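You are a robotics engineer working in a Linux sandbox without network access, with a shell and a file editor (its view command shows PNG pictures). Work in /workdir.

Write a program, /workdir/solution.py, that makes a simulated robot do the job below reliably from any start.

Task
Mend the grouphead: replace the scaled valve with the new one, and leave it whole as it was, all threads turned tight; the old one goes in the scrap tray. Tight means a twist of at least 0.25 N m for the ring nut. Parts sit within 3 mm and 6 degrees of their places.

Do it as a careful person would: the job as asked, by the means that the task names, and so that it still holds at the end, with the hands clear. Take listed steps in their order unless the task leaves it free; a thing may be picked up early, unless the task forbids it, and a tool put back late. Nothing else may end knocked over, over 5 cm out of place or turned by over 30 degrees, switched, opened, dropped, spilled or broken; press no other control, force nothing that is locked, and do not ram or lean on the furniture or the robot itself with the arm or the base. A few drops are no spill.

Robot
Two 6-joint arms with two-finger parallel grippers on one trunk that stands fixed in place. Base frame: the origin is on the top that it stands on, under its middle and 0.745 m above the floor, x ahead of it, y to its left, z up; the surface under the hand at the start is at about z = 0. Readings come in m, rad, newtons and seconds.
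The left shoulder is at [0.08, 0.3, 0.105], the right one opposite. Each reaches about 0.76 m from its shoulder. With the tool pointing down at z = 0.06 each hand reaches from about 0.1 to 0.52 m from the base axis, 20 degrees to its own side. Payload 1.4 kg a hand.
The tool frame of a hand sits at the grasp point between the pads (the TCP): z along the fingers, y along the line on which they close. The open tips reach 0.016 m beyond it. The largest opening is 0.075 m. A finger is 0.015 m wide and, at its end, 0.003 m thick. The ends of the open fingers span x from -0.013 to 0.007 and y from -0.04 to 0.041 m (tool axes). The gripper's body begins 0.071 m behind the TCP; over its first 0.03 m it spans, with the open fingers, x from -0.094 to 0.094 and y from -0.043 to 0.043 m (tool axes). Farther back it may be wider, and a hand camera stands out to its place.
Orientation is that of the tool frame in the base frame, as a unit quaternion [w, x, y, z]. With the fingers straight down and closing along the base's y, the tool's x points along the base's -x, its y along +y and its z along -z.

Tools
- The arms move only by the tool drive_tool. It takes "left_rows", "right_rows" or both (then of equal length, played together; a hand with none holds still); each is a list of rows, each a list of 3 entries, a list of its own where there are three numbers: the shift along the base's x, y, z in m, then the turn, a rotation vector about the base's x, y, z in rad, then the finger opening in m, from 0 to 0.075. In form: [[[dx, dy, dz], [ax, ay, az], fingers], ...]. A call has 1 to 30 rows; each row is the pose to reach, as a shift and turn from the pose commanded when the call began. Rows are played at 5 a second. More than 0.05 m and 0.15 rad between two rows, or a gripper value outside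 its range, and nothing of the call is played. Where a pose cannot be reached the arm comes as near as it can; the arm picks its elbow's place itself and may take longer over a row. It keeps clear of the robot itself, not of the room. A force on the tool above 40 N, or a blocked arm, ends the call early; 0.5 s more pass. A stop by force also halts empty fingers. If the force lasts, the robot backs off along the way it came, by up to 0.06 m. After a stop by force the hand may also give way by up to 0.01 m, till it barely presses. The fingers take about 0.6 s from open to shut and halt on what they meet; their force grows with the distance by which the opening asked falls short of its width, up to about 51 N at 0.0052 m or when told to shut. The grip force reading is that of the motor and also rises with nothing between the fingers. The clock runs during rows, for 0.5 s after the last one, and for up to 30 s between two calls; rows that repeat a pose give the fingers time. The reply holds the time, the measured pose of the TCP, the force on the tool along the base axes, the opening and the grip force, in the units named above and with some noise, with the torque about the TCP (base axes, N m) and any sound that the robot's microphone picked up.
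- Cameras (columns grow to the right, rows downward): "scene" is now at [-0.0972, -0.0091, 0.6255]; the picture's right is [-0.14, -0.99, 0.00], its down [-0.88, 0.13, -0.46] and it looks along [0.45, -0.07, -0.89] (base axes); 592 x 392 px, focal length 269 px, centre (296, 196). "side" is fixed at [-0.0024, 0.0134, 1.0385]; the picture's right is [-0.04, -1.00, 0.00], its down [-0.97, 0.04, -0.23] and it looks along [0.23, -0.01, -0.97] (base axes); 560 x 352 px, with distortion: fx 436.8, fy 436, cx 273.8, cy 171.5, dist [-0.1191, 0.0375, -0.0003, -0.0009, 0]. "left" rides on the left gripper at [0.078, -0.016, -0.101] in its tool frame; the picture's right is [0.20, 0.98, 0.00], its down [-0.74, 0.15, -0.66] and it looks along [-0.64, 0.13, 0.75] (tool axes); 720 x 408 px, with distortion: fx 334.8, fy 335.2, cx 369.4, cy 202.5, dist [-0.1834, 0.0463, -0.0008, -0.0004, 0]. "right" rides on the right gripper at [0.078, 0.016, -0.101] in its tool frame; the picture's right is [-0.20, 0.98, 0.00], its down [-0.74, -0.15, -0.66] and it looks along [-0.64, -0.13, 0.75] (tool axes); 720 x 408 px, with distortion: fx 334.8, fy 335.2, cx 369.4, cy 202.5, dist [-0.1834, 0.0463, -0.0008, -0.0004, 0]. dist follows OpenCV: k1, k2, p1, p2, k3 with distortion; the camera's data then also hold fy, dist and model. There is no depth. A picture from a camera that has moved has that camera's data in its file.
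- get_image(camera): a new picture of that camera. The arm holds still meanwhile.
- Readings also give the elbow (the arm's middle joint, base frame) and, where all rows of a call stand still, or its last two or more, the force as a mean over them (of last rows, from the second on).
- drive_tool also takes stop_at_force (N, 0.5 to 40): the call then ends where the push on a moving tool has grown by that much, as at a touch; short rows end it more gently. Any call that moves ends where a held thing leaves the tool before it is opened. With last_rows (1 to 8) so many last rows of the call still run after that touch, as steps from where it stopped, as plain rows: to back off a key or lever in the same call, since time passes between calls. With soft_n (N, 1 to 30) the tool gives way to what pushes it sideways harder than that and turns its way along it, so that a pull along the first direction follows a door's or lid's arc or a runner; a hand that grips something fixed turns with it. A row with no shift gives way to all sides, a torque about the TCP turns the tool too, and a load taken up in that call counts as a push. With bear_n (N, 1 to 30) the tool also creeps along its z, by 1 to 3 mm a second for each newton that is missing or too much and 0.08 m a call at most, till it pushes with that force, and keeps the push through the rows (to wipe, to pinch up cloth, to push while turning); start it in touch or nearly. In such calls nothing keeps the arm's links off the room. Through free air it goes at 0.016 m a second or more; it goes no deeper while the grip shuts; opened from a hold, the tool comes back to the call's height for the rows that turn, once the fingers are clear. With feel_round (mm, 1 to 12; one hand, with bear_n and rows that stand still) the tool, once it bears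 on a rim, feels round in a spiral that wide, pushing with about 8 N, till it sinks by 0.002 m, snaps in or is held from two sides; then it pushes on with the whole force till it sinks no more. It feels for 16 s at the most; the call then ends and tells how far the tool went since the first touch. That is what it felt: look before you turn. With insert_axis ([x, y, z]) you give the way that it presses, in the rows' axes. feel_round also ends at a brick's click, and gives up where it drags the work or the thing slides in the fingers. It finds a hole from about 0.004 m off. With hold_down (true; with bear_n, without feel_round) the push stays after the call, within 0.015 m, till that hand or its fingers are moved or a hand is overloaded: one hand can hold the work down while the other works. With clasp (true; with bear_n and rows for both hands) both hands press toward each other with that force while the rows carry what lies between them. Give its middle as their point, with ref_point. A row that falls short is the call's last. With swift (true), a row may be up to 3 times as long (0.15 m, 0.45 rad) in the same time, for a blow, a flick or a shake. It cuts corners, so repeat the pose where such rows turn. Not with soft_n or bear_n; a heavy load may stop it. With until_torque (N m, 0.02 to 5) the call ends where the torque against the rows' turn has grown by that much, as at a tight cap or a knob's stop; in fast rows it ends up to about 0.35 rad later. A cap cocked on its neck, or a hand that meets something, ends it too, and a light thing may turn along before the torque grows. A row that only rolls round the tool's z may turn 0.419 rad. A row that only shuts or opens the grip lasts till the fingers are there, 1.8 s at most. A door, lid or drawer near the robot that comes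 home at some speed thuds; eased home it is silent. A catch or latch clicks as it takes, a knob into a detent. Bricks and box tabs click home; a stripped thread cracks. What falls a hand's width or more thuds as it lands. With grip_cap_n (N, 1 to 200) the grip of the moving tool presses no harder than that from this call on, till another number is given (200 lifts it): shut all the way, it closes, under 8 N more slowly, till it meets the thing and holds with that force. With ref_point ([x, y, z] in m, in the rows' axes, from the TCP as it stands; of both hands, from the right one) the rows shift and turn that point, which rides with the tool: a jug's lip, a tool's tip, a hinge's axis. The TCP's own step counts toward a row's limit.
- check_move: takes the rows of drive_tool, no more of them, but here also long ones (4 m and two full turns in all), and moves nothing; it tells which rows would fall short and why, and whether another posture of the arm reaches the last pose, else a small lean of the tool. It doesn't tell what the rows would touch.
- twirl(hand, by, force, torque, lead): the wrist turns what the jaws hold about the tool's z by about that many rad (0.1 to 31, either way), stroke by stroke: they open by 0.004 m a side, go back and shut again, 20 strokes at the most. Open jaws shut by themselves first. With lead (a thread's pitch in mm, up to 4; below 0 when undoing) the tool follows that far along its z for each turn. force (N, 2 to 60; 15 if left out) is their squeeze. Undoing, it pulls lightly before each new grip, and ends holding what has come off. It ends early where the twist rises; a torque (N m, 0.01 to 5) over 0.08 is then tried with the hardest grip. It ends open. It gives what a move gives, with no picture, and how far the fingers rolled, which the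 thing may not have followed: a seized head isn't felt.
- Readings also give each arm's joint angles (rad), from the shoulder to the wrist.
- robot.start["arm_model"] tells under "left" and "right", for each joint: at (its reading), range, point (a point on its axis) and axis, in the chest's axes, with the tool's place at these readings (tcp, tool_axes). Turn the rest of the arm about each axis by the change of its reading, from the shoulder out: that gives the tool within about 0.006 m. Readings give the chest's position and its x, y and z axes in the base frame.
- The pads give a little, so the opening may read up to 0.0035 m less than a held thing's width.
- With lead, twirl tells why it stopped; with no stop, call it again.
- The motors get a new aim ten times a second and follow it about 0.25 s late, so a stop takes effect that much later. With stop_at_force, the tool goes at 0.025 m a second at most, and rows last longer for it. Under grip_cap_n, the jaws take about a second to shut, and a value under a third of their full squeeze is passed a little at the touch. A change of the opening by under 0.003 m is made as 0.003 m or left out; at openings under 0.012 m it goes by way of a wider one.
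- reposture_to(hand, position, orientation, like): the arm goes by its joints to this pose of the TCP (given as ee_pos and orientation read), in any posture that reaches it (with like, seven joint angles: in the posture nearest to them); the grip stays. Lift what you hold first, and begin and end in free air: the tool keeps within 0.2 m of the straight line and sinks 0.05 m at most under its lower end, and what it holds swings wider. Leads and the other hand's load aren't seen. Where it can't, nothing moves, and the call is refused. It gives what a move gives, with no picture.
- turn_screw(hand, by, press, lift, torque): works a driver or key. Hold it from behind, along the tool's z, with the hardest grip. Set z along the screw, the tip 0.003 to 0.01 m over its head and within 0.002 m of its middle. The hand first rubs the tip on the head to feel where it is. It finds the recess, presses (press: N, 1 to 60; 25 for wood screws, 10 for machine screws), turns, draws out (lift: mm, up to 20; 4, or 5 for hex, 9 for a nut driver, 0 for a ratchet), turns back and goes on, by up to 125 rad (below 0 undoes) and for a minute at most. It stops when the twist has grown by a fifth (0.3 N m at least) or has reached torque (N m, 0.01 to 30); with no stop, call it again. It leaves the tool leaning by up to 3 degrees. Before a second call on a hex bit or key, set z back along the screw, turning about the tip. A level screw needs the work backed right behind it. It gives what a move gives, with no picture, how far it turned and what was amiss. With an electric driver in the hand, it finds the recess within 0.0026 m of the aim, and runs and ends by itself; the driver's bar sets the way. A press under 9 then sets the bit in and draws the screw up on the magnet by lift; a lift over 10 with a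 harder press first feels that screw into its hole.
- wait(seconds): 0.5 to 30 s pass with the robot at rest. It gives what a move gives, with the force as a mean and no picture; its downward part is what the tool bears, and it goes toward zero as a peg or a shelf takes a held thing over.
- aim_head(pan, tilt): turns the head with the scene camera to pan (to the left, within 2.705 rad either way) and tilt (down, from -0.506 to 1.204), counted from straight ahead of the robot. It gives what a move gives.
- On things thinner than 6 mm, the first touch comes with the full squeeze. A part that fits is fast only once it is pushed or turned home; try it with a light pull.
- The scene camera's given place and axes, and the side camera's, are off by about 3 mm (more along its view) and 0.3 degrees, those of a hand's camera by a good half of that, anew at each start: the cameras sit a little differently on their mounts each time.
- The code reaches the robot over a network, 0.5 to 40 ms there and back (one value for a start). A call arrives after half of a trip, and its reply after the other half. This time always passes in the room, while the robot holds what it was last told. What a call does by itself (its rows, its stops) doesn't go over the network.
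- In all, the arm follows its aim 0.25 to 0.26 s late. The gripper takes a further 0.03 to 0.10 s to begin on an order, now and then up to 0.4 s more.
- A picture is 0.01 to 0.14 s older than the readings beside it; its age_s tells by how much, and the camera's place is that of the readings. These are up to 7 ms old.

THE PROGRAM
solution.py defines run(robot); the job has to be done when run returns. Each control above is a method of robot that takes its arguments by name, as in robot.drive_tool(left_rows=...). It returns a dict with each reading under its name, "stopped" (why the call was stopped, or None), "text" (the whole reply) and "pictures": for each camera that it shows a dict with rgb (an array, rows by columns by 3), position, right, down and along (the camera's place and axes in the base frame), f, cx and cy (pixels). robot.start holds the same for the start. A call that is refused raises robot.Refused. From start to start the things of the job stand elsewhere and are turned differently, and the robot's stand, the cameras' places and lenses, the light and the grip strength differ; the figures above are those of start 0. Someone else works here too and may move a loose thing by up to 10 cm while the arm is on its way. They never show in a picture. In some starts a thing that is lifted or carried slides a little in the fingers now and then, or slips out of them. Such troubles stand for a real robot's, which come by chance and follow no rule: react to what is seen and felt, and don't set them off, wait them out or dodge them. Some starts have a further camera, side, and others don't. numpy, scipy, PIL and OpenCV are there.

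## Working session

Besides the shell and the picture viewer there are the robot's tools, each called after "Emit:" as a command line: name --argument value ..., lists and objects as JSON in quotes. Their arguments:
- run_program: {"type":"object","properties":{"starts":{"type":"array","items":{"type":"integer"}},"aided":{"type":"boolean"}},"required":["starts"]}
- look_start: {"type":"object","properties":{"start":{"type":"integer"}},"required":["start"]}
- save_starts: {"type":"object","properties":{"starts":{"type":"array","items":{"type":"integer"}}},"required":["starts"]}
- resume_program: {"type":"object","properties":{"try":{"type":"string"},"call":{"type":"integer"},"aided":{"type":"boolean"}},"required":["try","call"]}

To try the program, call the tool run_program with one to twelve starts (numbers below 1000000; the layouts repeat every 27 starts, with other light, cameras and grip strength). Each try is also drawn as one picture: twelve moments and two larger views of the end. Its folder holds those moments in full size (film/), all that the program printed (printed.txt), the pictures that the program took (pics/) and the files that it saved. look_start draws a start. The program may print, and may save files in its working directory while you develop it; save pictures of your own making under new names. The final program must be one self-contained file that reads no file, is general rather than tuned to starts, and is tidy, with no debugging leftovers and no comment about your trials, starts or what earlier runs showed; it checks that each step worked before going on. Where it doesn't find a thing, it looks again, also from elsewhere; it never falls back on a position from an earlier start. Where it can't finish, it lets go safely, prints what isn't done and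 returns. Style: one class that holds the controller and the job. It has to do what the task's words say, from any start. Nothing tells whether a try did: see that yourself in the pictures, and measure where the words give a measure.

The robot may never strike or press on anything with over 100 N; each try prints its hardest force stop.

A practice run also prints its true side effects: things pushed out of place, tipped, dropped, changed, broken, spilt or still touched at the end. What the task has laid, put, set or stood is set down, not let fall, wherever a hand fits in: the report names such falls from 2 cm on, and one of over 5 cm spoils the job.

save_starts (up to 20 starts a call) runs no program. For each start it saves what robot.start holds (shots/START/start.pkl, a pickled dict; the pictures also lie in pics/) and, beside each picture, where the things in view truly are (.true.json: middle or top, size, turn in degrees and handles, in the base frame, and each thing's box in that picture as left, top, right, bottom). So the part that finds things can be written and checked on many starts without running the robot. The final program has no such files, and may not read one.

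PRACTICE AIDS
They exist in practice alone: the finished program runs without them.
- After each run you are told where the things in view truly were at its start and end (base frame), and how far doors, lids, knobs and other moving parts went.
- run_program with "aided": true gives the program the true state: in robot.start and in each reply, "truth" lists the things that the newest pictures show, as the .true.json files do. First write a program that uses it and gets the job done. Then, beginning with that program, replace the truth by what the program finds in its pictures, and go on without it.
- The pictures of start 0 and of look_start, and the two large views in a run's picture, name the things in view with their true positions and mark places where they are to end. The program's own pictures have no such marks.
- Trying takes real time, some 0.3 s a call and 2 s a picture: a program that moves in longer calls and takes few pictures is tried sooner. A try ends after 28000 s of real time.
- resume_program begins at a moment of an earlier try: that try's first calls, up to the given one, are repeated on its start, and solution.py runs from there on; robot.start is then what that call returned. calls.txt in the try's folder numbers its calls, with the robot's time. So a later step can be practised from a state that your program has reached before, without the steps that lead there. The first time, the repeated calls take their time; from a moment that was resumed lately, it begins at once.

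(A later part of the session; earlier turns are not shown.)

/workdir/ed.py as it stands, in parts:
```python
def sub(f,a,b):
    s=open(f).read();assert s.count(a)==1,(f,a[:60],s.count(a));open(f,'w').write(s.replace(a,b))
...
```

```bash
cd /workdir; cat src/e_look.py src/g_handle.py src/h_job.py
```

```text
    # ---- seeing

    def snap(self, camera):
        return read_view(self.robot.get_image(camera=camera)['pictures'][camera])

    def board_edges(self, eye):
        (x0, y0, _), (x1, y1, top) = BOARD
        corners = np.array([(x0, y0, top), (x1, y0, top), (x1, y1, top), (x0, y1, top)])
        edges = [line(first, last, outward, LIGHT if (eye - first) @ outward > -0.003 else ANY, 0.01)
                 for first, last, outward in zip(corners, np.roll(corners, -1, 0), (-Y, X, Y, -X))]
        if eye[2] < 0.4:
            edges += [circle(np.array([x, y, SOCKET_TOP]), 0.0035, DARK, 0.003) for x, y in SOCKETS]
        return np.vstack(edges)

    def grouphead_edges(self, eye):
        plate = block_outline(*PLATE, 0.005, eye, DARK, 0.005)
        upright = block_outline(*UPRIGHT, 0.0026, eye, DARK, 0.005)
        behind = upright[:, :3] + unit(upright[:, :3] - eye) * np.linspace(0, 0.15, 30)[:, None, None]
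        edges = [plate, upright[distance([box(np.eye(4), *PLATE)], behind).min(0) > 0.002]]
        if not self.nut.fitted:
            edges.append(lathe_outline(MOUTH, eye, 0.003))
        return np.vstack(edges)

    def unhidden(self, outline, frame, but=None):
        """An outline function that leaves out what other things hide."""
        solids = self.fixtures() + self.loose_things(but)

        def visible(eye):
            edges = outline(eye)
            points = carry(frame, edges[:, :3] + 0.003 * edges[:, 6:9])
            return edges[in_sight(solids, points, carry(frame, eye[None])[0], 0.006)]
        return visible

    def cover_hand(self, arm, view):
        """Mark what the gripper hides in its own camera's picture."""
        into, half = inverse(self.mount(arm, self.mean)), self.reading[arm.name + '_opening'] / 2
        for side in (-1, 1):
            finger = carry(into, (FINGER_HULL + half * Y) * [1, side, 1])
            paint(view, view.blind, finger[:6])
            paint(view, view.blind, finger[4:])
        paint(view, view.blind, carry(into, np.array(list(product((0.010, -0.02), (-0.064, 0.064), (-0.063, -0.08))))))
        view.blind = cv2.dilate(view.blind, np.ones((7, 7)))

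    def cover_part(self, view, part, frame):
        """A copy of a view in which a part is blanked out."""
        hidden = np.zeros_like(view.blind)
        for bottom, top, radius, _ in part.sections:
            rims = np.vstack([circle(z * Z, radius + 0.002, ANY, 0.008)[:, :3] for z in (bottom, top)])
            paint(view, hidden, carry(inverse(view.frame) @ frame, rims))
        return Record(**{**vars(view), 'blind': view.blind | hidden})

    def look(self, arm):
        """Take a picture with a hand camera and learn from it where the arm and the grouphead are."""
        view = self.snap(arm.name)
        half = self.reading[arm.name + '_opening'] / 2
        if half > 0.03:
            fingers = np.vstack([line((first + half * Y) * flip, (last + half * Y) * flip, outward * flip, DARK, 0.0025)
                                 for first, last, outward in FINGER_EDGES for flip in (X + Y + Z, X - Y + Z)])
            fit = fit_edges(view, [(lambda s: inverse(self.mount(arm, s)), lambda eye: fingers)], self.mean, self.cov)
            if fit.share[0] > 0.6:
                self.mean, self.cov = fit.mean, fit.cov
        self.cover_hand(arm, view)
        view.frame = self.camera(arm, self.mean)
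        room = view if arm.held is None else self.cover_part(view, arm.held, self.tool(arm) @ arm.in_hand)
        bodies = [(lambda s: inverse(self.camera(arm, s)) @ self.board, self.unhidden(self.board_edges, self.board)),
                  (lambda s: inverse(self.camera(arm, s)) @ self.grouphead(s),
                   self.unhidden(self.grouphead_edges, self.grouphead()))]
        drift = np.zeros(len(self.mean))
        drift[arm.own][PASSING], drift[HEAD] = 0.001, (0.0003, 0.0003, 0.003)
        view.tracked = False
        for doubt in (1, 8):
            fit = fit_edges(room, bodies, self.mean, self.cov + np.diag((doubt * drift) ** 2))
            view.fit = fit
            if fit.found.sum() > 15 and fit.share[fit.found.argmax()] > 0.65:
                self.mean, self.cov, view.tracked = fit.mean, fit.cov, True
                break
        view.frame = self.camera(arm, self.mean)
        return view

    def viewpoints(self, arm, target, away):
        """Tool poses from which the hand camera sees the target, best first."""
        headings, leans = np.meshgrid(np.arange(-np.pi, np.pi, 0.26), np.arange(-0.3, 0.9, 0.15))
        tools = turn(Z, headings.ravel()) @ turn(Y, -leans.ravel()) @ DOWNWARD
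        sight = carry(arm.mount, away * unit(np.array([[0, -0.2, 1]])))[0]
        tools[:, :3, 3] = target - tools[:, :3, :3] @ sight
        solids = self.obstacles()
        cost = self.rate(arm, tools[:, None], OPEN, solids) + leans.ravel() ** 2
        order = [i for i in np.argsort(cost) if cost[i] < np.inf]
        tools = tools[order]
        tools = tools[self.clearance(arm, self.joints_for(arm, tools), solids, OPEN) > 0.025]
        eyes = (tools @ arm.mount)[:, :3, 3]
        return [tool for tool, eye in zip(tools, eyes) if in_sight(self.fixtures(), target[None], eye, 0.01)[0]]

    def from_above(self, view, image, height):
        """An image laid onto a level plane in 2 mm cells, and the cells' positions."""
        cells = np.stack(np.meshgrid(np.arange(0.08, 0.7, 0.002), np.arange(-0.6, 0.6, 0.002), [height], indexing='ij'), -1)
        return sample(image, project(view, cells[:, :, 0]), np.nan), cells[:, :, 0]

    def fit_flat(self, view, outline, guess, spread, height=0.0):
        """Fit the place (x, y, yaw) of something that stands level."""
        body = lambda s: inverse(view.frame) @ flat(s) @ rise(height), outline
        return fit_edges(view, [body], np.array(guess, float), np.diag(spread) ** 2)

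    def find_board(self, view):
        """Find the board by the grouphead's dark plate with white board on both sides."""
        light, cells = self.from_above(view, view.channels[DARK], PLATE[1][2])
        light = np.nan_to_num(light - np.nanmean(light))
        grid = np.stack(np.meshgrid(*[np.arange(-0.2, 0.201, 0.002)] * 2, [0.02], indexing='ij'), -1)[:, :, 0]
        merits, yaws = [], np.arange(-0.6, 0.61, 0.15)
        for yaw in yaws:
            gap = distance([box(turn(Z, yaw), PLATE[0], PLATE[1][:2] + (1,)), ], grid + 0.5 * Z)
            dome = distance([cylinder(turn(Z, yaw), -0.05, 0, -1, 1, 0.05)], grid)
            plate, around = (gap < 0) & (dome > 0), (gap > 0.004) & (gap < 0.03)
            merits.append(cv2.filter2D(light, -1, around / around.sum() - plate / plate.sum()))
        merit, fits = np.max(merits, 0), []

        def outline(eye):
            return np.vstack([self.board_edges(eye), block_outline(*PLATE, 0.005, eye, DARK, 0.005)])

        for _ in range(5):
            cell = np.unravel_index(merit.argmax(), merit.shape)
            guess = *cells[cell][:2], yaws[np.argmax(merits, 0)[cell]]
            fits.append(self.fit_flat(view, outline, guess, (0.01, 0.01, 0.1)))
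            merit[length(cells - cells[cell]) < 0.05] = -np.inf
        best = max(fits, key=lambda fit: fit.strength[0])
        return flat(best.mean) if best.share[0] > 0.5 else None

    def find_leaflet(self, view):
        """Find the leaflet behind the board by its outline and its dark panel."""
        def outline(eye):
            edges = []
            for (low, high), kind, step in ((LEAFLET, LIGHT, 0.02), (LEAFLET_PANEL, DARK, 0.006)):
                corners = np.array([(0, low[1], low[2]), (0, high[1], low[2]), (0, high[1], high[2]), (0, low[1], high[2])])
                edges += [line(first, last, outward, kind, step)
                          for first, last, outward in zip(corners, np.roll(corners, -1, 0), (-Z, Y, Z, -Y))]
            edges = np.vstack(edges)
            edges[:, :9] = (edges[:, :9].reshape(-1, 3) @ spin(LEAFLET_LEAN * Y).T).reshape(-1, 9)
            return edges

        yaw = np.arctan2(self.board[1, 0], self.board[0, 0])
        guesses = carry(self.board, np.array([(0.16, y, 0) for y in np.arange(-0.24, 0.25, 0.04)]))
        fits = [self.fit_flat(view, outline, (x, y, yaw), (0.02, 0.02, 0.08)) for x, y, _ in guesses]
        best = max(fits, key=lambda fit: fit.strength[0])
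        return flat(best.mean) if best.share[0] > 0.5 else None

    def tray_edges(self, eye):
        return block_outline(*TRAY, 0.005, eye, RED, 0.005)

    def find_tray(self, view):
        """Find the red tray in a picture."""
        redness, cells = self.from_above(view, -view.channels[RED], BOARD_TOP + TRAY[1][2] / 2)
        count, labels, stats, _ = cv2.connectedComponentsWithStats(np.uint8(redness > np.nanmedian(redness) + 0.5))
        fits = []
        for label in np.flatnonzero((stats[:, 4] > 500) & (stats[:, 4] < 5000)):
            middle = cells[labels == label].mean(0)
            height = self.ground(middle)
            for yaw in np.arange(0, np.pi, np.pi / 6):
                fits.append((self.fit_flat(view, self.tray_edges, (*middle[:2], yaw), (0.008, 0.008, 0.2), height), height))
        if fits:
            best, height = max(fits, key=lambda pair: pair[0].strength[0])
            if best.share[0] > 0.45:
                return flat(best.mean) @ rise(height)
        return None

    def ground(self, point):
        """The height of the board or the table under a point."""
        x, y, _ = carry(inverse(self.board), point[None])[0]
        return BOARD_TOP if BOARD[0][0] < x < BOARD[1][0] and BOARD[0][1] < y < BOARD[1][1] else 0.0

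    # ---- handling the parts

    def station(self, part, frames=None, cost=0.0):
        """Poses at which a part may be taken or left, by default its seat, with the way up from them."""
        if frames is not None:
            frames = np.reshape(frames, (-1, 4, 4))
            return Record(frames=frames, cost=cost + np.zeros(len(frames)), lift=0.04, seat=False)
        below = [other.seat + other.sections[-1][1] for other in self.parts if other.fitted and other is not part]
        return Record(frames=self.seat(part)[None], cost=np.zeros(1), seat=True,
                      lift=max(below + [MOUTH_TOP]) + 0.008 - part.seat - part.loosened)

    def gape(self, part):
        return min(OPEN, part.width + 0.036)

    def grips(self, part, lean, back):
        """Tool poses all round a part, in its frame, leaning from its axis and set back from it."""
        headings = np.arange(36) * np.pi / 18
        return rise(part.hold - back) @ turn(Z, headings) @ turn(Y, -lean) @ DOWNWARD @ rise(-back)

    def rate_station(self, arm, part, station, grips, opening, taking):
        """The cost of each grip at each pose of a station, and the tool's poses."""
        tools = station.frames[:, None] @ grips
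        series = rise(np.array([0, station.lift])) @ tools[:, :, None]
        solids = self.obstacles(but=part)
        cost = station.cost[:, None] + 0.5 * np.arccos(np.clip(-tools[..., 2, 2], -1, 1)) ** 2
        cost += (30 if taking else 1) * tools[..., 2, 1] ** 2
        for width, poses in ((opening, series), (part.width, series[:, :, :1])):
            worth = cost < 6
            cost[worth] += self.rate(arm, poses[worth], width, solids) / 2
            cost[~worth] = np.inf
        return cost, tools

    def plan(self, part, source, goal):
        """The best arm and grip to take a part from one station to another, or None."""
        upright = source.frames[0, 2, 2] > 0.9
        backs = (0.0,) if upright else (0.003, 0.006, 0.009, 0.012)
        leans = np.arange(0, part.lean + 0.01, 0.08) if upright else np.arange(0.45, 2.1, 0.12)
        best = Record(cost=np.inf, sources=None)
        sources = np.full(len(source.frames), np.inf)
        for arm, back, lean in product(self.arms, backs, leans):
            grips = self.grips(part, lean, back)
            extra = 60 * back + (0.5 * lean ** 2 if upright else 0)
            if extra > best.cost:
                continue
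            taking, takes = self.rate_station(arm, part, source, grips, self.gape(part), True)
            if taking.min() + extra > best.cost and len(sources) == 1 or taking.min() == np.inf:
                continue
            leaving, leaves = self.rate_station(arm, part, goal, grips, min(OPEN, part.width + 0.02), False)
            sources = np.minimum(sources, taking.min(1) + leaving.min() + extra)
            if sources.min() < best.cost:
                take, leave = (np.unravel_index(cost.argmin(), cost.shape) for cost in (taking, leaving))
                best = Record(cost=sources.min(), arm=arm, grip=grips[take[1]], take=takes[take], leave=leaves[leave],
                              goal=goal.frames[leave[0]])
        best.sources = sources
        return best if best.cost < np.inf else None

    def tool_at(self, near, in_hand, frame):
        """The tool pose, turned least from a near one, that has a held part's foot and axis at a pose."""
        rotation = aligned(near[:3, :3] @ in_hand[:3, 2], frame[:3, 2]) @ near[:3, :3]
        return pose(frame[:3, 3] - rotation @ in_hand[:3, 3], rotation)

    def lower(self, arm, tool, beyond=0.003, step=0.006):
        """Go down to a pose and a little beyond, or until something bears. Returns the height left."""
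        height = self.miss(arm, tool)[2]
        for _ in range(20):
            aim, before = max(height - step, -beyond), height
            self.nudge(arm, rise(aim) @ tool, free=False)
            height = self.miss(arm, tool)[2]
            if before - height < 0.0012 or (aim == -beyond and height < 0.004 - beyond):
                break
        return height

    def holds(self, arm, part):
        return abs(self.reading[arm.name + '_opening'] - part.width) < 0.004

    def let_go(self, arm, opening, lift):
        """Open the fingers and rise clear."""
        tool = self.tool(arm)
        self.squeeze(arm, opening)
        arm.held = None
        self.glide(arm, rise(lift) @ tool)

    def take(self, part, source, plan):
        arm, in_hand = plan.arm, inverse(plan.grip)
        self.rest(self.other(arm))
        arm.opening = self.gape(part)
        self.travel(arm, rise(source.lift) @ plan.take)
        self.confirm(part, self.look(arm))
        frame = self.seat(part) if part.fitted else part.frame
        tool = self.tool_at(plan.take, in_hand, frame)
        self.settle(arm, rise(min(0.025, source.lift)) @ tool, 0.002)
        self.settle(arm, tool)
        self.squeeze(arm, 0.0, grip_cap_n=part.squeeze)
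        if not self.holds(arm, part):
            self.let_go(arm, self.gape(part), source.lift)
            raise RuntimeError(f'the fingers missed the {part.name}')
        tool = self.tool(arm)
        in_hand = inverse(tool) @ frame
        axis = unit(in_hand[:3, 2] * [1, 0, 1])
        arm.held, arm.in_hand = part, pose(in_hand[:3, 3] * [1, 0, 1], aligned(Z, axis))
        self.glide(arm, rise(source.lift) @ tool, free=False)
        part.fitted, part.frame = False, None

    def leave(self, part, goal, plan):
        arm = plan.arm
        self.travel(arm, rise(goal.lift) @ plan.leave)
        self.measure_held(arm, self.look(arm))
        frame = self.seat(part) if goal.seat else plan.goal
        tool = self.tool_at(plan.leave, arm.in_hand, frame)
        if goal.seat:
            self.settle(arm, rise(goal.lift - 0.003) @ tool, 0.0008)
        else:
            self.settle(arm, rise(0.008) @ tool, 0.002)
        left = self.lower(arm, tool, 0.003, 0.006)
        part.frame = pose(self.miss(arm, tool) * [1, 1, 0]) @ frame
        part.fitted = goal.seat
        self.let_go(arm, min(OPEN, part.width + 0.02), goal.lift)
        return left

    def transfer(self, part, goal):
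        source = self.station(part, None if part.fitted else part.frame)
        plan = self.plan(part, source, goal)
        if plan is None:
            raise RuntimeError(f'no arm can move the {part.name}')
        self.take(part, source, plan)
        return self.leave(part, goal, plan)

    def free_spots(self, part):
        """Places on the board where a part can stand well clear of everything."""
        grid = np.array(list(product(np.arange(-0.095, 0.07, 0.04), np.arange(-0.2, 0.21, 0.04), [BOARD_TOP])))
        spots = carry(self.board, grid)
        gap = distance(self.fixtures() + self.loose_things(but=part), spots + 0.01 * Z)
        return self.station(part, pose(spots[gap > 0.04]), 2 * np.exp(-(gap[gap > 0.04] - 0.04) / 0.015))

    def lying(self, part, middle, heading, tilt):
        """The pose of a part tilted from upright, with its middle over a point and resting at that level."""
        frame = turn(Z, heading) @ turn(Y, tilt) @ rise(-part.sections[-1][1] / 2)
        lowest = min(frame[2, 3] + z * np.cos(tilt) - radius * abs(np.sin(tilt))
                     for bottom, top, radius, _ in part.sections for z in (bottom, top))
        return pose(middle - lowest * Z) @ frame

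    def tray_spots(self, part):
        """Poses in which a part lies in the middle of the tray, or nearly lies."""
        middle = carry(self.tray, TRAY_FLOOR * Z[None])[0]
        ways = np.array(list(product(np.arange(12) * np.pi / 6, (0.8, 1.05, 1.3))))
        return self.station(part, [self.lying(part, middle, *way) for way in ways], 2 * (1.3 - ways[:, 1]))

    # ---- the ring nut

    def plan_strokes(self):
        """The arm and the tool poses round the nut, relative to its seat, that give the longest strokes."""
        options, headings = [], np.arange(-np.pi, np.pi, 0.1)
        for arm, lean in product(self.arms, np.arange(0, 0.45, 0.07)):
            away = self.seat(self.nut)[:3, 3] - arm.chain.offsets[0]
            grips = turn(Z, np.arctan2(away[1], away[0]) + headings) @ rise(self.nut.hold) @ turn(Y, -lean) @ DOWNWARD
            tools = pose(self.grouphead()[:3, 3]) @ rise(self.nut.seat + np.array([0, 0.012])) @ grips[:, None]
            cost = self.rate(arm, tools, OPEN, self.obstacles(but=self.nut))
            fine = (cost < np.inf) & (np.abs(self.joints_for(arm, tools)[:, 0, 5]) < 1.75)
            for run in np.split(np.arange(len(fine)), np.flatnonzero(~fine)):
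                run = run[fine[run]]
                if len(run) > 8:
                    options.append((len(run) * 0.1 - 6 * lean, arm, grips[run]))
        if not options:
            raise RuntimeError('no arm can turn the ring nut')
        return max(options, key=lambda option: option[0])[1:]

    def on_nut(self, grips):
        return pose(self.seat(self.nut)[:3, 3]) @ grips

    def over_nut(self, arm, grips):
        """A tool pose clear above the nut, at the middle of the stroke, leaning as little as the reach allows."""
        tools = rise(0.045) @ self.on_nut(grips[len(grips) // 2]) @ turn(Y, -np.arange(0, 0.8, 0.05))
        return tools[np.argmax(joint_room(arm.chain, self.joints_for(arm, tools)) > 0.04)]

    def swing(self, arm, grips, index):
        """Swing the open fingers round the nut to one of the grips."""
        now = length(turn_between(grips, self.tool(arm))).argmin()
        way = np.linspace(now, index, abs(index - now) + 1).round().astype(int)
        self.follow(arm, self.joints_for(arm, self.on_nut(grips[way])))

    def reach_nut(self, arm, grips):
        self.rest(self.other(arm))
        arm.opening = OPEN
        self.travel(arm, self.over_nut(arm, grips))
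        self.look(arm)
        self.glide(arm, self.on_nut(grips[len(grips) // 2]))

    def leave_nut(self, arm, grips):
        self.swing(arm, grips, len(grips) // 2)
        self.glide(arm, self.over_nut(arm, grips))

    def regrip_nut(self, arm, grips):
        """Shut the fingers on the nut at the first of the grips."""
        self.swing(arm, grips, 0)
        self.look(arm)
        self.settle(arm, self.on_nut(grips[0]))
        self.squeeze(arm, 0.0, grip_cap_n=self.nut.squeeze)
        if not self.holds(arm, self.nut):
            raise RuntimeError('the fingers missed the ring nut')

    def stroke(self, arm, angle, sink=0.0, pace=0.1, **options):
        """Turn the held nut along its thread. Returns the angle by which the hand has turned."""
        first, axis = self.tool(arm), pose(self.seat(self.nut)[:3, 3])
        angles = np.linspace(0, angle, int(abs(angle) / pace) + 2)[1:]
        tools = rise(angles * PITCH / (2 * np.pi) - sink) @ axis @ turn(Z, angles) @ inverse(axis) @ first
        self.follow(arm, self.joints_for(arm, tools), free=False, **options)
        turned = (turn_between(first, self.tool(arm))[2] - angle / 2 + np.pi) % (2 * np.pi) - np.pi + angle / 2
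        self.nut.loosened += turned * PITCH / (2 * np.pi)
        self.cov[HEAD, HEAD] += np.diag([0.001, 0.001, 0.02]) ** 2
        return turned

    def rises(self, arm):
        """Try the held nut with a light pull."""
        tool = self.tool(arm)
        self.glide(arm, rise(0.006) @ tool, free=False)
        risen = self.miss(arm, tool)[2]
        self.glide(arm, tool, free=False)
        return risen > 0.0035

    def unscrew(self):
        arm, grips = self.plan_strokes()
        self.reach_nut(arm, grips)
        for _ in range(25):
            self.regrip_nut(arm, grips)
            self.stroke(arm, 0.1 * (len(grips) - 1))
            free = self.nut.loosened > 2.5 * PITCH and self.rises(arm)
            self.squeeze(arm, OPEN)
            if free:
                self.nut.loosened = min(self.nut.loosened, 3.2 * PITCH)
                self.leave_nut(arm, grips)
                return
        raise RuntimeError('the ring nut does not come off')

    # ---- the job

    def survey(self):
        """Find the things from above, and learn each arm's errors from a few looks at the grouphead."""
        view = read_view(self.robot.start['pictures']['scene'])
        self.board = self.find_board(view)
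        self.leaflet = self.find_leaflet(view)
        self.tray = self.find_tray(view)
        self.find(self.new_valve)
        for arm in sorted(self.arms, key=lambda arm: -length(arm.chain.offsets[0] - self.board[:3, 3])):
            self.rest(self.other(arm))
            taken = []
            for away in (0.3, 0.25):
                tools = self.viewpoints(arm, carry(self.board, 0.11 * Z[None])[0], away)
                tools = [t for t in tools if all(length(turn_between(t, other)) > 0.8 for other in taken)]
                if tools:
                    self.travel(arm, tools[0])
                    self.look(arm)
                    taken.append(tools[0])
```

```bash
cd /workdir; cat lib.py harness.py solution.py dry.py build.py ed.py; cat shots/0/pics/*scene*.true.json | head -c 3500; ls shots/0 shots/0/pics runs
```

```text
import glob,pickle,json
_src=''.join(open(f).read() for f in sorted(glob.glob('/workdir/src/*.py')));import linecache;linecache.cache['built']=(len(_src),None,_src.splitlines(True),'built');exec(compile(_src,'built','exec'))
np.set_printoptions(precision=4,suppress=True,linewidth=200)
def start(n): return pickle.load(open(f'/workdir/shots/{n}/start.pkl','rb'))
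def truth(n): return {t['name']:t for f in glob.glob(f'/workdir/shots/{n}/pics/*.true.json') for t in json.load(open(f))['things'] if 'centre' in t}
def bgr(view,sc=2,g=0.75): return cv2.resize((255*(view.rgb[...,::-1]/255.)**g).astype(np.uint8),None,fx=sc,fy=sc,interpolation=cv2.INTER_CUBIC)
def dots(im,px,sc=2,col=(0,255,0)):
    for p in px:
        x,y=np.round((p+.5)*sc-.5).astype(int)
        if 0<=y<im.shape[0]-1 and 0<=x<im.shape[1]-1: im[y:y+2,x:x+2]=col
    return im
def tile(ims,cols,out):
    H=max(i.shape[0] for i in ims);W=max(i.shape[1] for i in ims);M=np.zeros(((len(ims)+cols-1)//cols*H,cols*W,3),np.uint8)
    for k,i in enumerate(ims): M[k//cols*H:k//cols*H+i.shape[0],k%cols*W:k%cols*W+i.shape[1]]=i
    cv2.imwrite(out,M)
def label(im,t): cv2.putText(im,str(t),(4,15),0,0.5,(0,255,0),1);return im
from lib import *
import time,copy
def tframe(t):
    return t
class Tap:
    """logs all calls"""
    def __init__(s,robot):
        s.r=robot;s.start=robot.start;s.Refused=robot.Refused;s.log=[('start',{},robot.start)];s.truth={};s.note(robot.start);s.n=0
    def note(s,r):
        for t in r.get('truth',[]) or []:
            if 'centre' in t: s.truth[t['name']]=t
    def __getattr__(s,name):
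        def f(**k):
            r=getattr(s.r,name)(**k);s.log.append((name,k,r));s.note(r);s.n+=1
            x=[l for l in r['text'].split('\n') if not l.startswith(('left_','right_','chest','head','clock','taken','left joints','right joints'))]
            if x: print('   !!',s.n,name,x)
            return r
        return f
def mm(v): return np.round(np.asarray(v)*1000,1)
class Dbg(Mender):
    views=None
    def look(s,arm):
        before=s.tool(arm);v=super().look(arm);after=s.tool(arm);f=v.fit
        print(f'  look {s.robot.n} {arm.name} ok={v.tracked} found',f.found,f.share.round(2),'jump',mm(after[:3,3]-before[:3,3]),np.degrees(turn_between(before,after)).round(1),'head',mm(s.mean[HEAD]))
        s.keep('look%03d'%s.robot.n,arm=arm.name);return v
    def keep(s,name,**k):
        d={a:b for a,b in vars(s).items() if a!='robot'};d['n']=s.robot.n;d.update(k)
        pickle.dump(d,open(name+'.pkl','wb'))
    def load(s,f):
        d=pickle.load(open(f,'rb'));vars(s).update(d);s.robot.n=d['n']
    def plan(s,part,source,goal):
        t=time.time();p=super().plan(part,source,goal)
        if p: print(f' plan {part.name}: {p.arm.name} cost {p.cost:.2f} lean {np.degrees(np.arccos(np.clip(-p.grip[2,2],-1,1))):.0f} roll',np.round([s.joints_for(p.arm,T)[5] for T in(p.take,p.leave)],2),'goal',p.goal[:3,3],f'{time.time()-t:.1f}s')
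        else: print(' plan',part.name,'none')
        return p
    def settle(s,arm,tool,*a):
        n=s.robot.n;super().settle(arm,tool,*a);print(f'  settle {s.robot.n} n={s.robot.n-n} miss',mm(s.miss(arm,tool)))
    def lower(s,arm,tool,*a,**k):
        n=s.robot.n;r=super().lower(arm,tool,*a,**k);print(f'  lower {s.robot.n} n={s.robot.n-n} miss',mm(s.miss(arm,tool)),'F',s.reading[arm.name+'_ft_force']);return r
    def stroke(s,arm,angle,*a,**k):
        z=s.tool(arm)[2,3];r=super().stroke(arm,angle,*a,**k);R=s.reading
        print(f'  stroke {s.robot.n} {angle:.2f} turned {r:.2f} loos {s.nut.loosened*1000:.2f} dz {(s.tool(arm)[2,3]-z)*1000:.1f} F',R[arm.name+'_ft_force'],'T',R[arm.name+'_ft_torque'],'lag6',round((arm.aim-arm.joints)[5],3));return r
    def rises(s,arm):
        r=super().rises(arm);print('  rises',r);return r
    def world(s,p):
        b=s.robot.truth['white parts board']['centre'];return carry(s.board,(np.array(p)-[b[0]+0.015,b[1],0])[None])[0]
    def tell(s,*parts):
        for p in parts:
            t=s.robot.truth.get(p.name)
            if t: print('   truth',p.name,mm(s.world(t['centre'])-s.board[:3,3]),'tilt',t['tilt'],'z',t['foot_top_z'])
class Aided(Dbg):
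    def find(s,part):
        t=s.robot.truth[part.name];part.frame=pose(s.world(t['centre'])-Z*part.sections[-1][1]/2)
    def confirm(s,part,view):
        if not part.fitted:
            old=part.frame;s.find(part);print('   confirm',part.name,mm(old[:3,3]-part.frame[:3,3]))
    def measure_held(s,arm,view):
        part=arm.held;t=s.robot.truth[part.name];c=(s.tool(arm)@arm.in_hand@rise(part.sections[-1][1]/2))[:3,3]
        print('   held',part.name,'belief-truth',mm(c-s.world(t['centre'])),'tilt',t['tilt'],'in hand',mm(arm.in_hand[:3,3]))
def guard(tap,f):
    import traceback
    try: f()
    except Exception: traceback.print_exc()
    print('calls',tap.n);pickle.dump(tap.log,open('log.pkl','wb'))
import sys;sys.path.insert(0,'/workdir')
from harness import *
def run(robot):
    tap=Tap(robot);m=Aided(tap)
    def job():
        m.survey();m.unscrew()
        for p in(m.nut,m.cover):
            m.transfer(p,m.free_spots(p));m.keep('after_'+p.name.split()[-1])
        for p in(m.cover,m.nut):
            m.transfer(p,m.station(p));m.keep('fitted_'+p.name.split()[-1]);m.look(m.arms[0]);m.tell(p)
    guard(tap,job)
from harness import *
# dry run with an ideal robot, no pictures
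class Fake:
    Refused=KeyError
    def __init__(s,n):
        s.start=start(n);s.start['truth']=list(truth(n).values());s.r=dict(s.start,stopped=None,text='');s.ch={h:read_chain(s.start,h) for h in HANDS}
        s.T={h:link_frames(s.ch[h],np.array(s.start[h+'_joint angles'])[JOINTS])[-1] for h in HANDS};s.w=0.047
    def reposture_to(s,**k): return s.r
    def drive_tool(s,**k):
        for h in HANDS:
            if h+'_rows' in k:
                R=k[h+'_rows'];P=np.array([[0,0,0]]+[r[0] for r in R]);assert length(np.diff(P,axis=0)).max()<0.05
                d,w,o=R[-1];T=s.T[h]=pose(s.T[h][:3,3]+d,spin(w)@s.T[h][:3,:3]);q=solve_joints(s.ch[h],T);q=q-np.clip(q-np.array(s.r[h+'_joint angles'])[JOINTS],-.009,.009)
                s.r=dict(s.r);s.r[h+'_joint angles']=list(np.insert(q,2,0));s.r[h+'_ee_pos']=link_frames(s.ch[h],q)[-1][:3,3];s.r[h+'_opening']=o
        return s.r
class Dry(Aided):
    def look(s,arm): return None
    def confirm(s,a,v): pass
    def holds(s,a,p): return True
    def measure_held(s,a,v): pass
    def settle(s,*a): Mender.settle(s,*a)
    def lower(s,*a): return Mender.lower(s,*a)
    def stroke(s,*a): return Mender.stroke(s,*a)
import sys
for n in map(int,sys.argv[1:]):
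    tap=Tap(Fake(n));m=Dry(tap);t0=time.time();print('== start',n)
    try:
        m.survey();a,g=m.plan_strokes();print(' strokes',a.name,len(g),np.degrees(np.arccos(min(1,-g[0,2,2]))).round());m.unscrew()
        for p in(m.nut,m.cover,m.spring): m.transfer(p,m.free_spots(p))
        m.transfer(m.old_valve,m.tray_spots(m.old_valve))
        for p in(m.new_valve,m.spring,m.cover,m.nut): m.transfer(p,m.station(p))
    except RuntimeError as e: print('FAIL',e)
    print('calls',tap.n,time.time()-t0)
import glob
open('/workdir/built.py','w').write(''.join(open(f).read() for f in sorted(glob.glob('/workdir/src/*.py'))))
def sub(f,a,b):
    s=open(f).read();assert s.count(a)==1,(f,a[:60],s.count(a));open(f,'w').write(s.replace(a,b))
def method(f,name,new):
    """replace a whole method/function by name"""
    import re
    s=open(f).read();m=re.search(r'^( *)def '+name+r'\(',s,re.M);assert m,name;ind=m.group(1)
    e=re.search(r'\n {0,%d}\S'%len(ind),s[m.end():])
    end=len(s) if not e else m.end()+1+e.start()
    gap='\n\n' if not ind else '\n'
    open(f,'w').write(s[:m.start()]+(new.strip('\n')+'\n'+gap if new.strip() else '')+s[end:])
{"time_s": 0.0, "things": [{"name": "new valve", "centre": [0.301, -0.079, 0.043], "size": [0.022, 0.022, 0.062], "yaw": -7.0, "tilt": 0, "foot_top_z": [0.012, 0.074], "box": [296, 151, 305, 167]}, {"name": "valve cover", "centre": [0.3, 0.125, 0.108], "size": [0.035, 0.035, 0.046], "yaw": -90.0, "tilt": 0, "foot_top_z": [0.085, 0.131], "box": [206, 144, 221, 159]}, {"name": "ring nut", "centre": [0.3, 0.125, 0.096], "size": [0.048, 0.048, 0.019], "yaw": -90.0, "tilt": 0, "foot_top_z": [0.087, 0.106], "box": [205, 146, 227, 167]}, {"name": "scrap tray", "top": [0.23, -0.04, 0.016], "size": [0.1, 0.08], "yaw": 90.0}, {"name": "grouphead leaflet",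 "centre": [0.532, 0.165, 0.133], "size": [0.42, 0.193, 0.265], "yaw": -90.0, "tilt": 0, "foot_top_z": [0.0, 0.265], "box": [119, 6, 282, 148]}, {"name": "spare grouphead", "centre": [0.278, 0.125, 0.055], "size": [0.12, 0.175, 0.085], "yaw": -90.0, "tilt": 0, "foot_top_z": [0.012, 0.097], "box": [199, 138, 249, 216]}, {"name": "white parts board", "centre": [0.285, 0.125, 0.014], "size": [0.5, 0.25, 0.027], "yaw": -90.0, "tilt": 0, "foot_top_z": [0.0, 0.027], "box": [122, 133, 327, 237]}, {"name": "scrap tray", "centre": [0.23, -0.04, 0.023], "size": [0.11, 0.09, 0.022], "yaw": -90.0, "tilt": 0, "foot_top_z": [0.012, 0.034], "box": [266, 169, 313, 208]}]}runs:
003_start0
004_start0
005_start0
006_start0
007_start0
008_start0
009_start0
010_start0
011_start0
012_start0
013_start0

shots/0:
pics
start.pkl

shots/0/pics:
000_left.json
000_left.png
000_left.true.json
000_right.json
000_right.png
000_right.true.json
000_scene.json
000_scene.png
000_scene.true.json
000_side.json
000_side.png
000_side.true.json
```

View /workdir/start0/pics/000_scene.png

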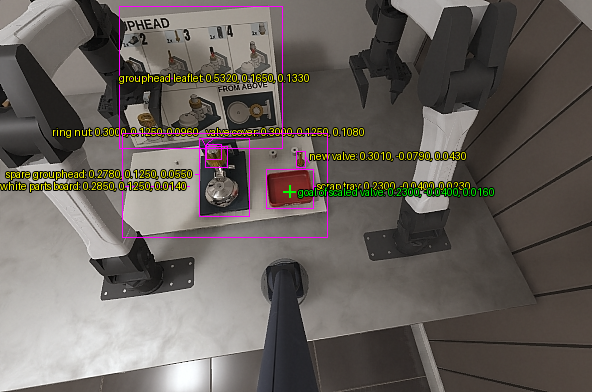

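```bash
cd /workdir; python - <<'E'
import ed
ed.sub('harness.py',"if not l.startswith((","if l and not l.startswith((")
E
ls runs/011_start0 runs/011_start0/pics | head -100 | tr '\n' ' '; grep -v '!!' runs/011_start0/printed.txt | cut -c1-170 | head -90; cat mont.py crop.py
```

```text
runs/011_start0: after_cover.pkl after_nut.pkl after_old.pkl after_spring.pkl calls.txt film film.png fitted_spring.pkl fitted_valve.pkl log.pkl look003.pkl look005.pkl look008.pkl look010.pkl look013.pkl look016.pkl look025.pkl look035.pkl look047.pkl look057.pkl look068.pkl look082.pkl look094.pkl look111.pkl look125.pkl look136.pkl look149.pkl look158.pkl look167.pkl look177.pkl look184.pkl look195.pkl look198.pkl look207.pkl look223.pkl look226.pkl pics printed.txt solution.py  runs/011_start0/pics: 000_left.json 000_left.png 000_right.json 000_right.png 000_scene.json 000_scene.png 000_side.json 000_side.png 004_right.json 004_right.png 007_right.json 007_right.png 011_left.json 011_left.png 014_left.json 014_left.png 017_left.json 017_left.png 021_left.json 021_left.png 034_left.json 034_left.png 047_left.json 047_left.png 062_left.json 062_left.png 075_left.json 075_left.png 089_left.json 089_left.png 106_left.json 106_left.png 119_left.json 119_left.png 138_left.json 138_left.png 153_left.json 153_left.png 165_left.json 165_left.png 179_left.json 179_left.png 189_right.json 189_right.png 199_right.json 199_right.png 210_left.json 210_left.png 218_left.json 218_left.png 230_left.json 230_left.png 233_left.json 233_left.png 243_left.json 243_left.png 259_left.json 259_left.png   look 3 right ok=True found [69. 67.] [0.84 1.  ] jump [ 7.7 -2.8 -5.2] [-3.8 -1.9  1.3] head [-0.5 -0.2  4.3]
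  look 5 right ok=False found [41. 39.] [0.58 0.93] jump [ 0.   0.  -0.1] [-0. -0. -0.] head [-0.5 -0.2  4.3]
  look 8 left ok=True found [81. 55.] [0.89 0.86] jump [ 1.6 -1.6  2.6] [-0.3 -0.9 -0.6] head [-0.4 -0.3  0.4]
  look 10 left ok=True found [43. 31.] [0.81 0.69] jump [0.8 2.8 1.3] [ 0.1 -0.6  0.1] head [-0.3 -0.3 -0.2]
  look 13 left ok=True found [62. 74.] [1. 1.] jump [ 2.3  0.5 -1.3] [-0.2 -0.2  0.2] head [ 0.1 -0.  -1.4]
  look 16 left ok=True found [70. 53.] [0.95 1.  ] jump [-0.8  1.6 -0.4] [0.2 0.1 0.1] head [ 0.2  0.3 -0.3]
  settle 18 n=2 miss [-0.4  0.1 -0.4]
  stroke 21 3.70 turned 3.69 loos 1.17 dz 0.9 F [2.7, -0.3, 0.9] T [-0.03, -0.29, -0.05] lag6 0.013
  look 25 left ok=True found [72. 51.] [0.95 0.98] jump [-0.4  1.  -0.4] [0.1 0.  0. ] head [0.1 0.7 0.3]
  settle 28 n=3 miss [-0.3  0.3 -0.3]
  stroke 31 3.70 turned 3.69 loos 2.35 dz 0.7 F [2.7, -1.7, 1.2] T [0.25, 0.1, -0.09] lag6 0.015
  look 35 left ok=True found [72. 51.] [0.94 0.88] jump [ 0.3  1.1 -0.2] [ 0.1 -0.1  0.2] head [0.1 0.7 0.5]
  settle 40 n=5 miss [-0.1 -1.3  0.2]
  stroke 43 3.70 turned 3.69 loos 3.52 dz 0.7 F [2.5, -0.5, -0.6] T [0.07, 0.0, -0.11] lag6 0.01
  look 47 left ok=True found [74. 51.] [0.95 1.  ] jump [-0.   0.4 -0.2] [ 0.2 -0.1 -0.1] head [0.  0.8 0.3]
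  settle 50 n=3 miss [-0.2  0.1 -0.1]
  stroke 53 3.70 turned 3.69 loos 4.70 dz 0.5 F [2.8, -1.5, 1.0] T [0.04, -0.11, -0.07] lag6 0.011
  look 57 left ok=True found [73. 50.] [0.94 0.86] jump [0.5 1.2 0.2] [ 0.  -0.   0.2] head [-0.   0.7  0.5]
  settle 59 n=2 miss [-0.4  0.2  0.4]
  stroke 62 3.70 turned 3.68 loos 5.87 dz -0.1 F [1.8, -0.6, 1.4] T [0.07, -0.13, -0.05] lag6 0.016
  rises False
  look 68 left ok=True found [72. 49.] [0.94 0.98] jump [0.2 0.7 0. ] [-0.  -0.   0.1] head [-0.   0.7  0.6]
  settle 72 n=4 miss [-0.4 -0.3 -0. ]
  stroke 75 3.70 turned 3.69 loos 7.04 dz -0.1 F [2.6, -1.3, -0.1] T [0.07, 0.05, -0.01] lag6 0.006
  rises True
 plan ring nut: left cost 0.50 lean 5 roll [-0.06  0.02] goal [0.2101 0.3276 0.012 ] 0.6s
  look 82 left ok=True found [56. 64.] [1.   0.94] jump [ 1.   0.7 -0.2] [ 0.  -0.1  0.1] head [ 0.2  0.5 -2. ]
  settle 83 n=1 miss [ 0.1 -0.1 -0.1]
  settle 89 n=5 miss [ 0.4 -0.8  0.7]
  look 94 left ok=True found [39. 52.] [1.   0.96] jump [ 2.7 -2.2  0. ] [-0.5 -0.3 -0.3] head [-0.   0.3  0.5]
   held ring nut belief-truth [0.2 0.8 1.1] tilt 1 in hand [ 3.6 -0.  20.9]
  settle 104 n=10 miss [ 2.  -3.2 26.4]
  lower 106 n=2 miss [ 2.  -3.1 34.4] F [-0.3, -0.3, -0.4]
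 plan valve cover: left cost 0.46 lean 9 roll [-0.07 -0.08] goal [0.3301 0.3276 0.012 ] 0.6s
  look 111 left ok=True found [70. 80.] [1.  0.8] jump [ 0.4  1.3 -0.3] [ 0.1  0.1 -0. ] head [ 0.1  0.4 -1.9]
  settle 114 n=3 miss [-1.  -0.8  1.1]
  settle 120 n=5 miss [-0.8  1.5  0.1]
  look 125 left ok=True found [31. 24.] [1.   0.83] jump [ 1.5 -1.4  0.7] [-0.2 -0.3 -0.2] head [ 0.   0.4 -1.9]
   held valve cover belief-truth [0.2 0.8 0.2] tilt 1 in hand [ 3.8 -0.  34.8]
  settle 128 n=3 miss [ 0.3 -0.5  0.7]
  lower 131 n=3 miss [ 1.3 -0.7 -0.2] F [1.4, 0.0, -0.2]
 plan valve spring: left cost 0.91 lean 9 roll [-0.07  0.06] goal [0.2901 0.2476 0.012 ] 0.4s
  look 136 left ok=True found [71. 95.] [1.   0.87] jump [ 0.8  1.2 -0.3] [ 0.3 -0.1 -0. ] head [ 0.2  0.5 -2.4]
  settle 138 n=2 miss [ 0.4 -0.   1.9]
  settle 144 n=5 miss [ 1.4  0.7 -0.4]
  look 149 left ok=True found [47. 75.] [0.98 0.76] jump [ 0.6 -0.7  0.2] [-0.  -0.2 -0.2] head [-0.   0.5 -1.3]
   held valve spring belief-truth [ 0.   0.3 -0.2] tilt 0 in hand [ 6.5 -0.  36.2]
  settle 150 n=1 miss [-0.7  0.8 -0.3]
  lower 152 n=2 miss [-0.4 -0.4 -0.7] F [0.9, -0.1, 5.4]
 plan scaled valve: right cost 1.55 lean 41 roll [ 0.04 -0.63] goal [ 0.2505 -0.0626  0.0186] 1.1s
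  look 158 right ok=True found [21. 55.] [0.55 0.77] jump [ 2.2  0.7 -0.7] [-0.1 -0.2  0.2] head [-0.4  0.5 -0.4]
  settle 159 n=1 miss [-1.2  0.4 -0.7]
  settle 162 n=2 miss [-0.  -0.3 -0.7]
  look 167 right ok=True found [49. 44.] [0.94 0.98] jump [ 4.2 -0.9 -1.1] [ 0.6 -0.6 -0.9] head [-0.4  0.   1.2]
   held scaled valve belief-truth [ 0.1 -1.5  0.8] tilt 59 in hand [36.2 -0.  41.8]
  settle 168 n=1 miss [-1.6 -0.3  1. ]
  lower 170 n=2 miss [ 0.6 -0.3  1. ] F [-1.0, 1.3, 3.5]
 plan new valve: left cost 0.55 lean 14 roll [-0.04 -0.06] goal [0.3048 0.1276 0.06  ] 0.5s
  look 177 left ok=True found [51.  0.] [0.94 0.  ] jump [ 0.2  1.4 -1.8] [0.5 0.  0. ] head [-0.4 -0.   1.3]
   confirm new valve [0. 0. 0.]
  settle 178 n=1 miss [-0.6  0.7 -0.4]
  settle 180 n=1 miss [-0.1 -0.2  0.3]
  look 184 left ok=True found [75. 68.] [0.95 0.77] jump [-0.5 -0.6  0.3] [ 0.1 -0.1 -0.3] head [-0.2  0.6 -3.5]
   held new valve belief-truth [ 0.9  1.  -1.7] tilt 1 in hand [13.8 -0.  54.7]
  settle 185 n=1 miss [-0.1  0.2 -0.7]
  lower 192 n=7 miss [ 1.   0.9 -2. ] F [1.6, -1.7, 0.4]
  look 195 left ok=True found [66. 77.] [0.89 0.73] jump [-0.4 -0.6  0.2] [-0.1  0.  -0.1] head [-0.   0.6 -3.8]
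   truth new valve [ 0.  0. 91.] tilt 0 z [0.06, 0.122]
 plan valve spring: left cost 0.52 lean 9 roll [ 0.07 -0.07] goal [0.3051 0.1283 0.079 ] 0.3s
  look 198 left ok=True found [45. 53.] [1.   0.72] jump [1.  0.3 0.2] [ 0.  -0.2  0. ] head [-0.1  0.6 -1.8]
   confirm valve spring [-0.4 -0.4  0. ]
  settle 199 n=1 miss [-0.7 -0.5 -1.3]
  settle 202 n=2 miss [-0.2  0.4 -0. ]
  look 207 left ok=True found [81. 79.] [1.   0.85] jump [0.5 1.3 0.1] [ 0.2 -0.1  0.2] head [ 0.2  0.6 -1.3]
   held valve spring belief-truth [0.4 0.9 1.1] tilt 0 in hand [ 5.4 -0.  36.6]
  settle 212 n=5 miss [-0.8 -0.  -0.2]
  lower 220 n=8 miss [-0.7 -0.1  0.7] F [3.0, -1.6, 4.7]
  look 223 left ok=True found [76. 94.] [1.   0.85] jump [-0.3 -0.2  0. ] [-0.  -0.  -0.1] head [ 0.3  0.6 -2.4]
   truth valve spring [-1. -0. 98.] tilt 0 z [0.079, 0.117]
 plan valve cover: left cost 0.36 lean 9 roll [-0.07 -0.07] goal [0.3054 0.1282 0.085 ] 0.3s
  look 226 left ok=True found [37. 28.] [1.   0.93] jump [ 1.1 -1.4  0.6] [-0.2 -0.2 -0.1] head [ 0.1  0.4 -1.8]
   confirm valve cover [ 0.3  0.3 -0. ]
  settle 227 n=1 miss [0.5 0.7 1.8]
  settle 229 n=1 miss [0.1 0.2 0.5]
Traceback (most recent call last):
  File "/workdir/harness.py", line 61, in guard
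    try: f()
         ~^^
  File "solution.py", line 11, in job
    m.transfer(p,m.station(p));m.keep('fitted_'+p.name.split()[-1]);m.look(m.arms[0]);m.tell(p)
import sys,cv2,numpy as np
# usage: mont.py out cols scale files...
out,cols,sc=sys.argv[1],int(sys.argv[2]),float(sys.argv[3])
ims=[]
for f in sys.argv[4:]:
    im=cv2.imread(f)
    im=cv2.resize(im,None,fx=sc,fy=sc,interpolation=cv2.INTER_CUBIC if sc>1 else cv2.INTER_AREA)
    cv2.putText(im,f.split('/')[-1][:-4],(5,18),0,0.55,(0,255,0),1); ims.append(im)
H=max(i.shape[0] for i in ims);W=max(i.shape[1] for i in ims)
rows=(len(ims)+cols-1)//cols
M=np.zeros((rows*H,cols*W,3),np.uint8)
for k,i in enumerate(ims): M[k//cols*H:k//cols*H+i.shape[0],k%cols*W:k%cols*W+i.shape[1]]=i
cv2.imwrite(out,M)
import sys,cv2,numpy as np
# usage: crop.py out scale cols file:x0,y0,x1,y1 ...
out,sc,cols=sys.argv[1],float(sys.argv[2]),int(sys.argv[3])
ims=[]
for a in sys.argv[4:]:
    f,b=a.split(':'); x0,y0,x1,y1=map(int,b.split(','))
    im=cv2.imread(f)[y0:y1,x0:x1]
    im=(255*(im/255.)**0.75).astype(np.uint8)
    im=cv2.resize(im,None,fx=sc,fy=sc,interpolation=cv2.INTER_CUBIC)
    cv2.putText(im,f.split('/')[-1][:-4],(5,18),0,0.55,(0,255,0),1); ims.append(im)
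H=max(i.shape[0] for i in ims);W=max(i.shape[1] for i in ims)
rows=(len(ims)+cols-1)//cols
M=np.zeros((rows*H,cols*W,3),np.uint8)
for k,i in enumerate(ims): M[k//cols*H:k//cols*H+i.shape[0],k%cols*W:k%cols*W+i.shape[1]]=i
cv2.imwrite(out,M)
```

```bash
cd /workdir; P=runs/011_start0/pics; python mont.py tmp/m.png 3 0.85 $P/106_left.png $P/119_left.png $P/138_left.png $P/153_left.png $P/165_left.png $P/179_left.png $P/189_right.png $P/199_right.png $P/210_left.png $P/218_left.png $P/230_left.png $P/233_left.png $P/243_left.png $P/259_left.png
```

```text
(no output)
```

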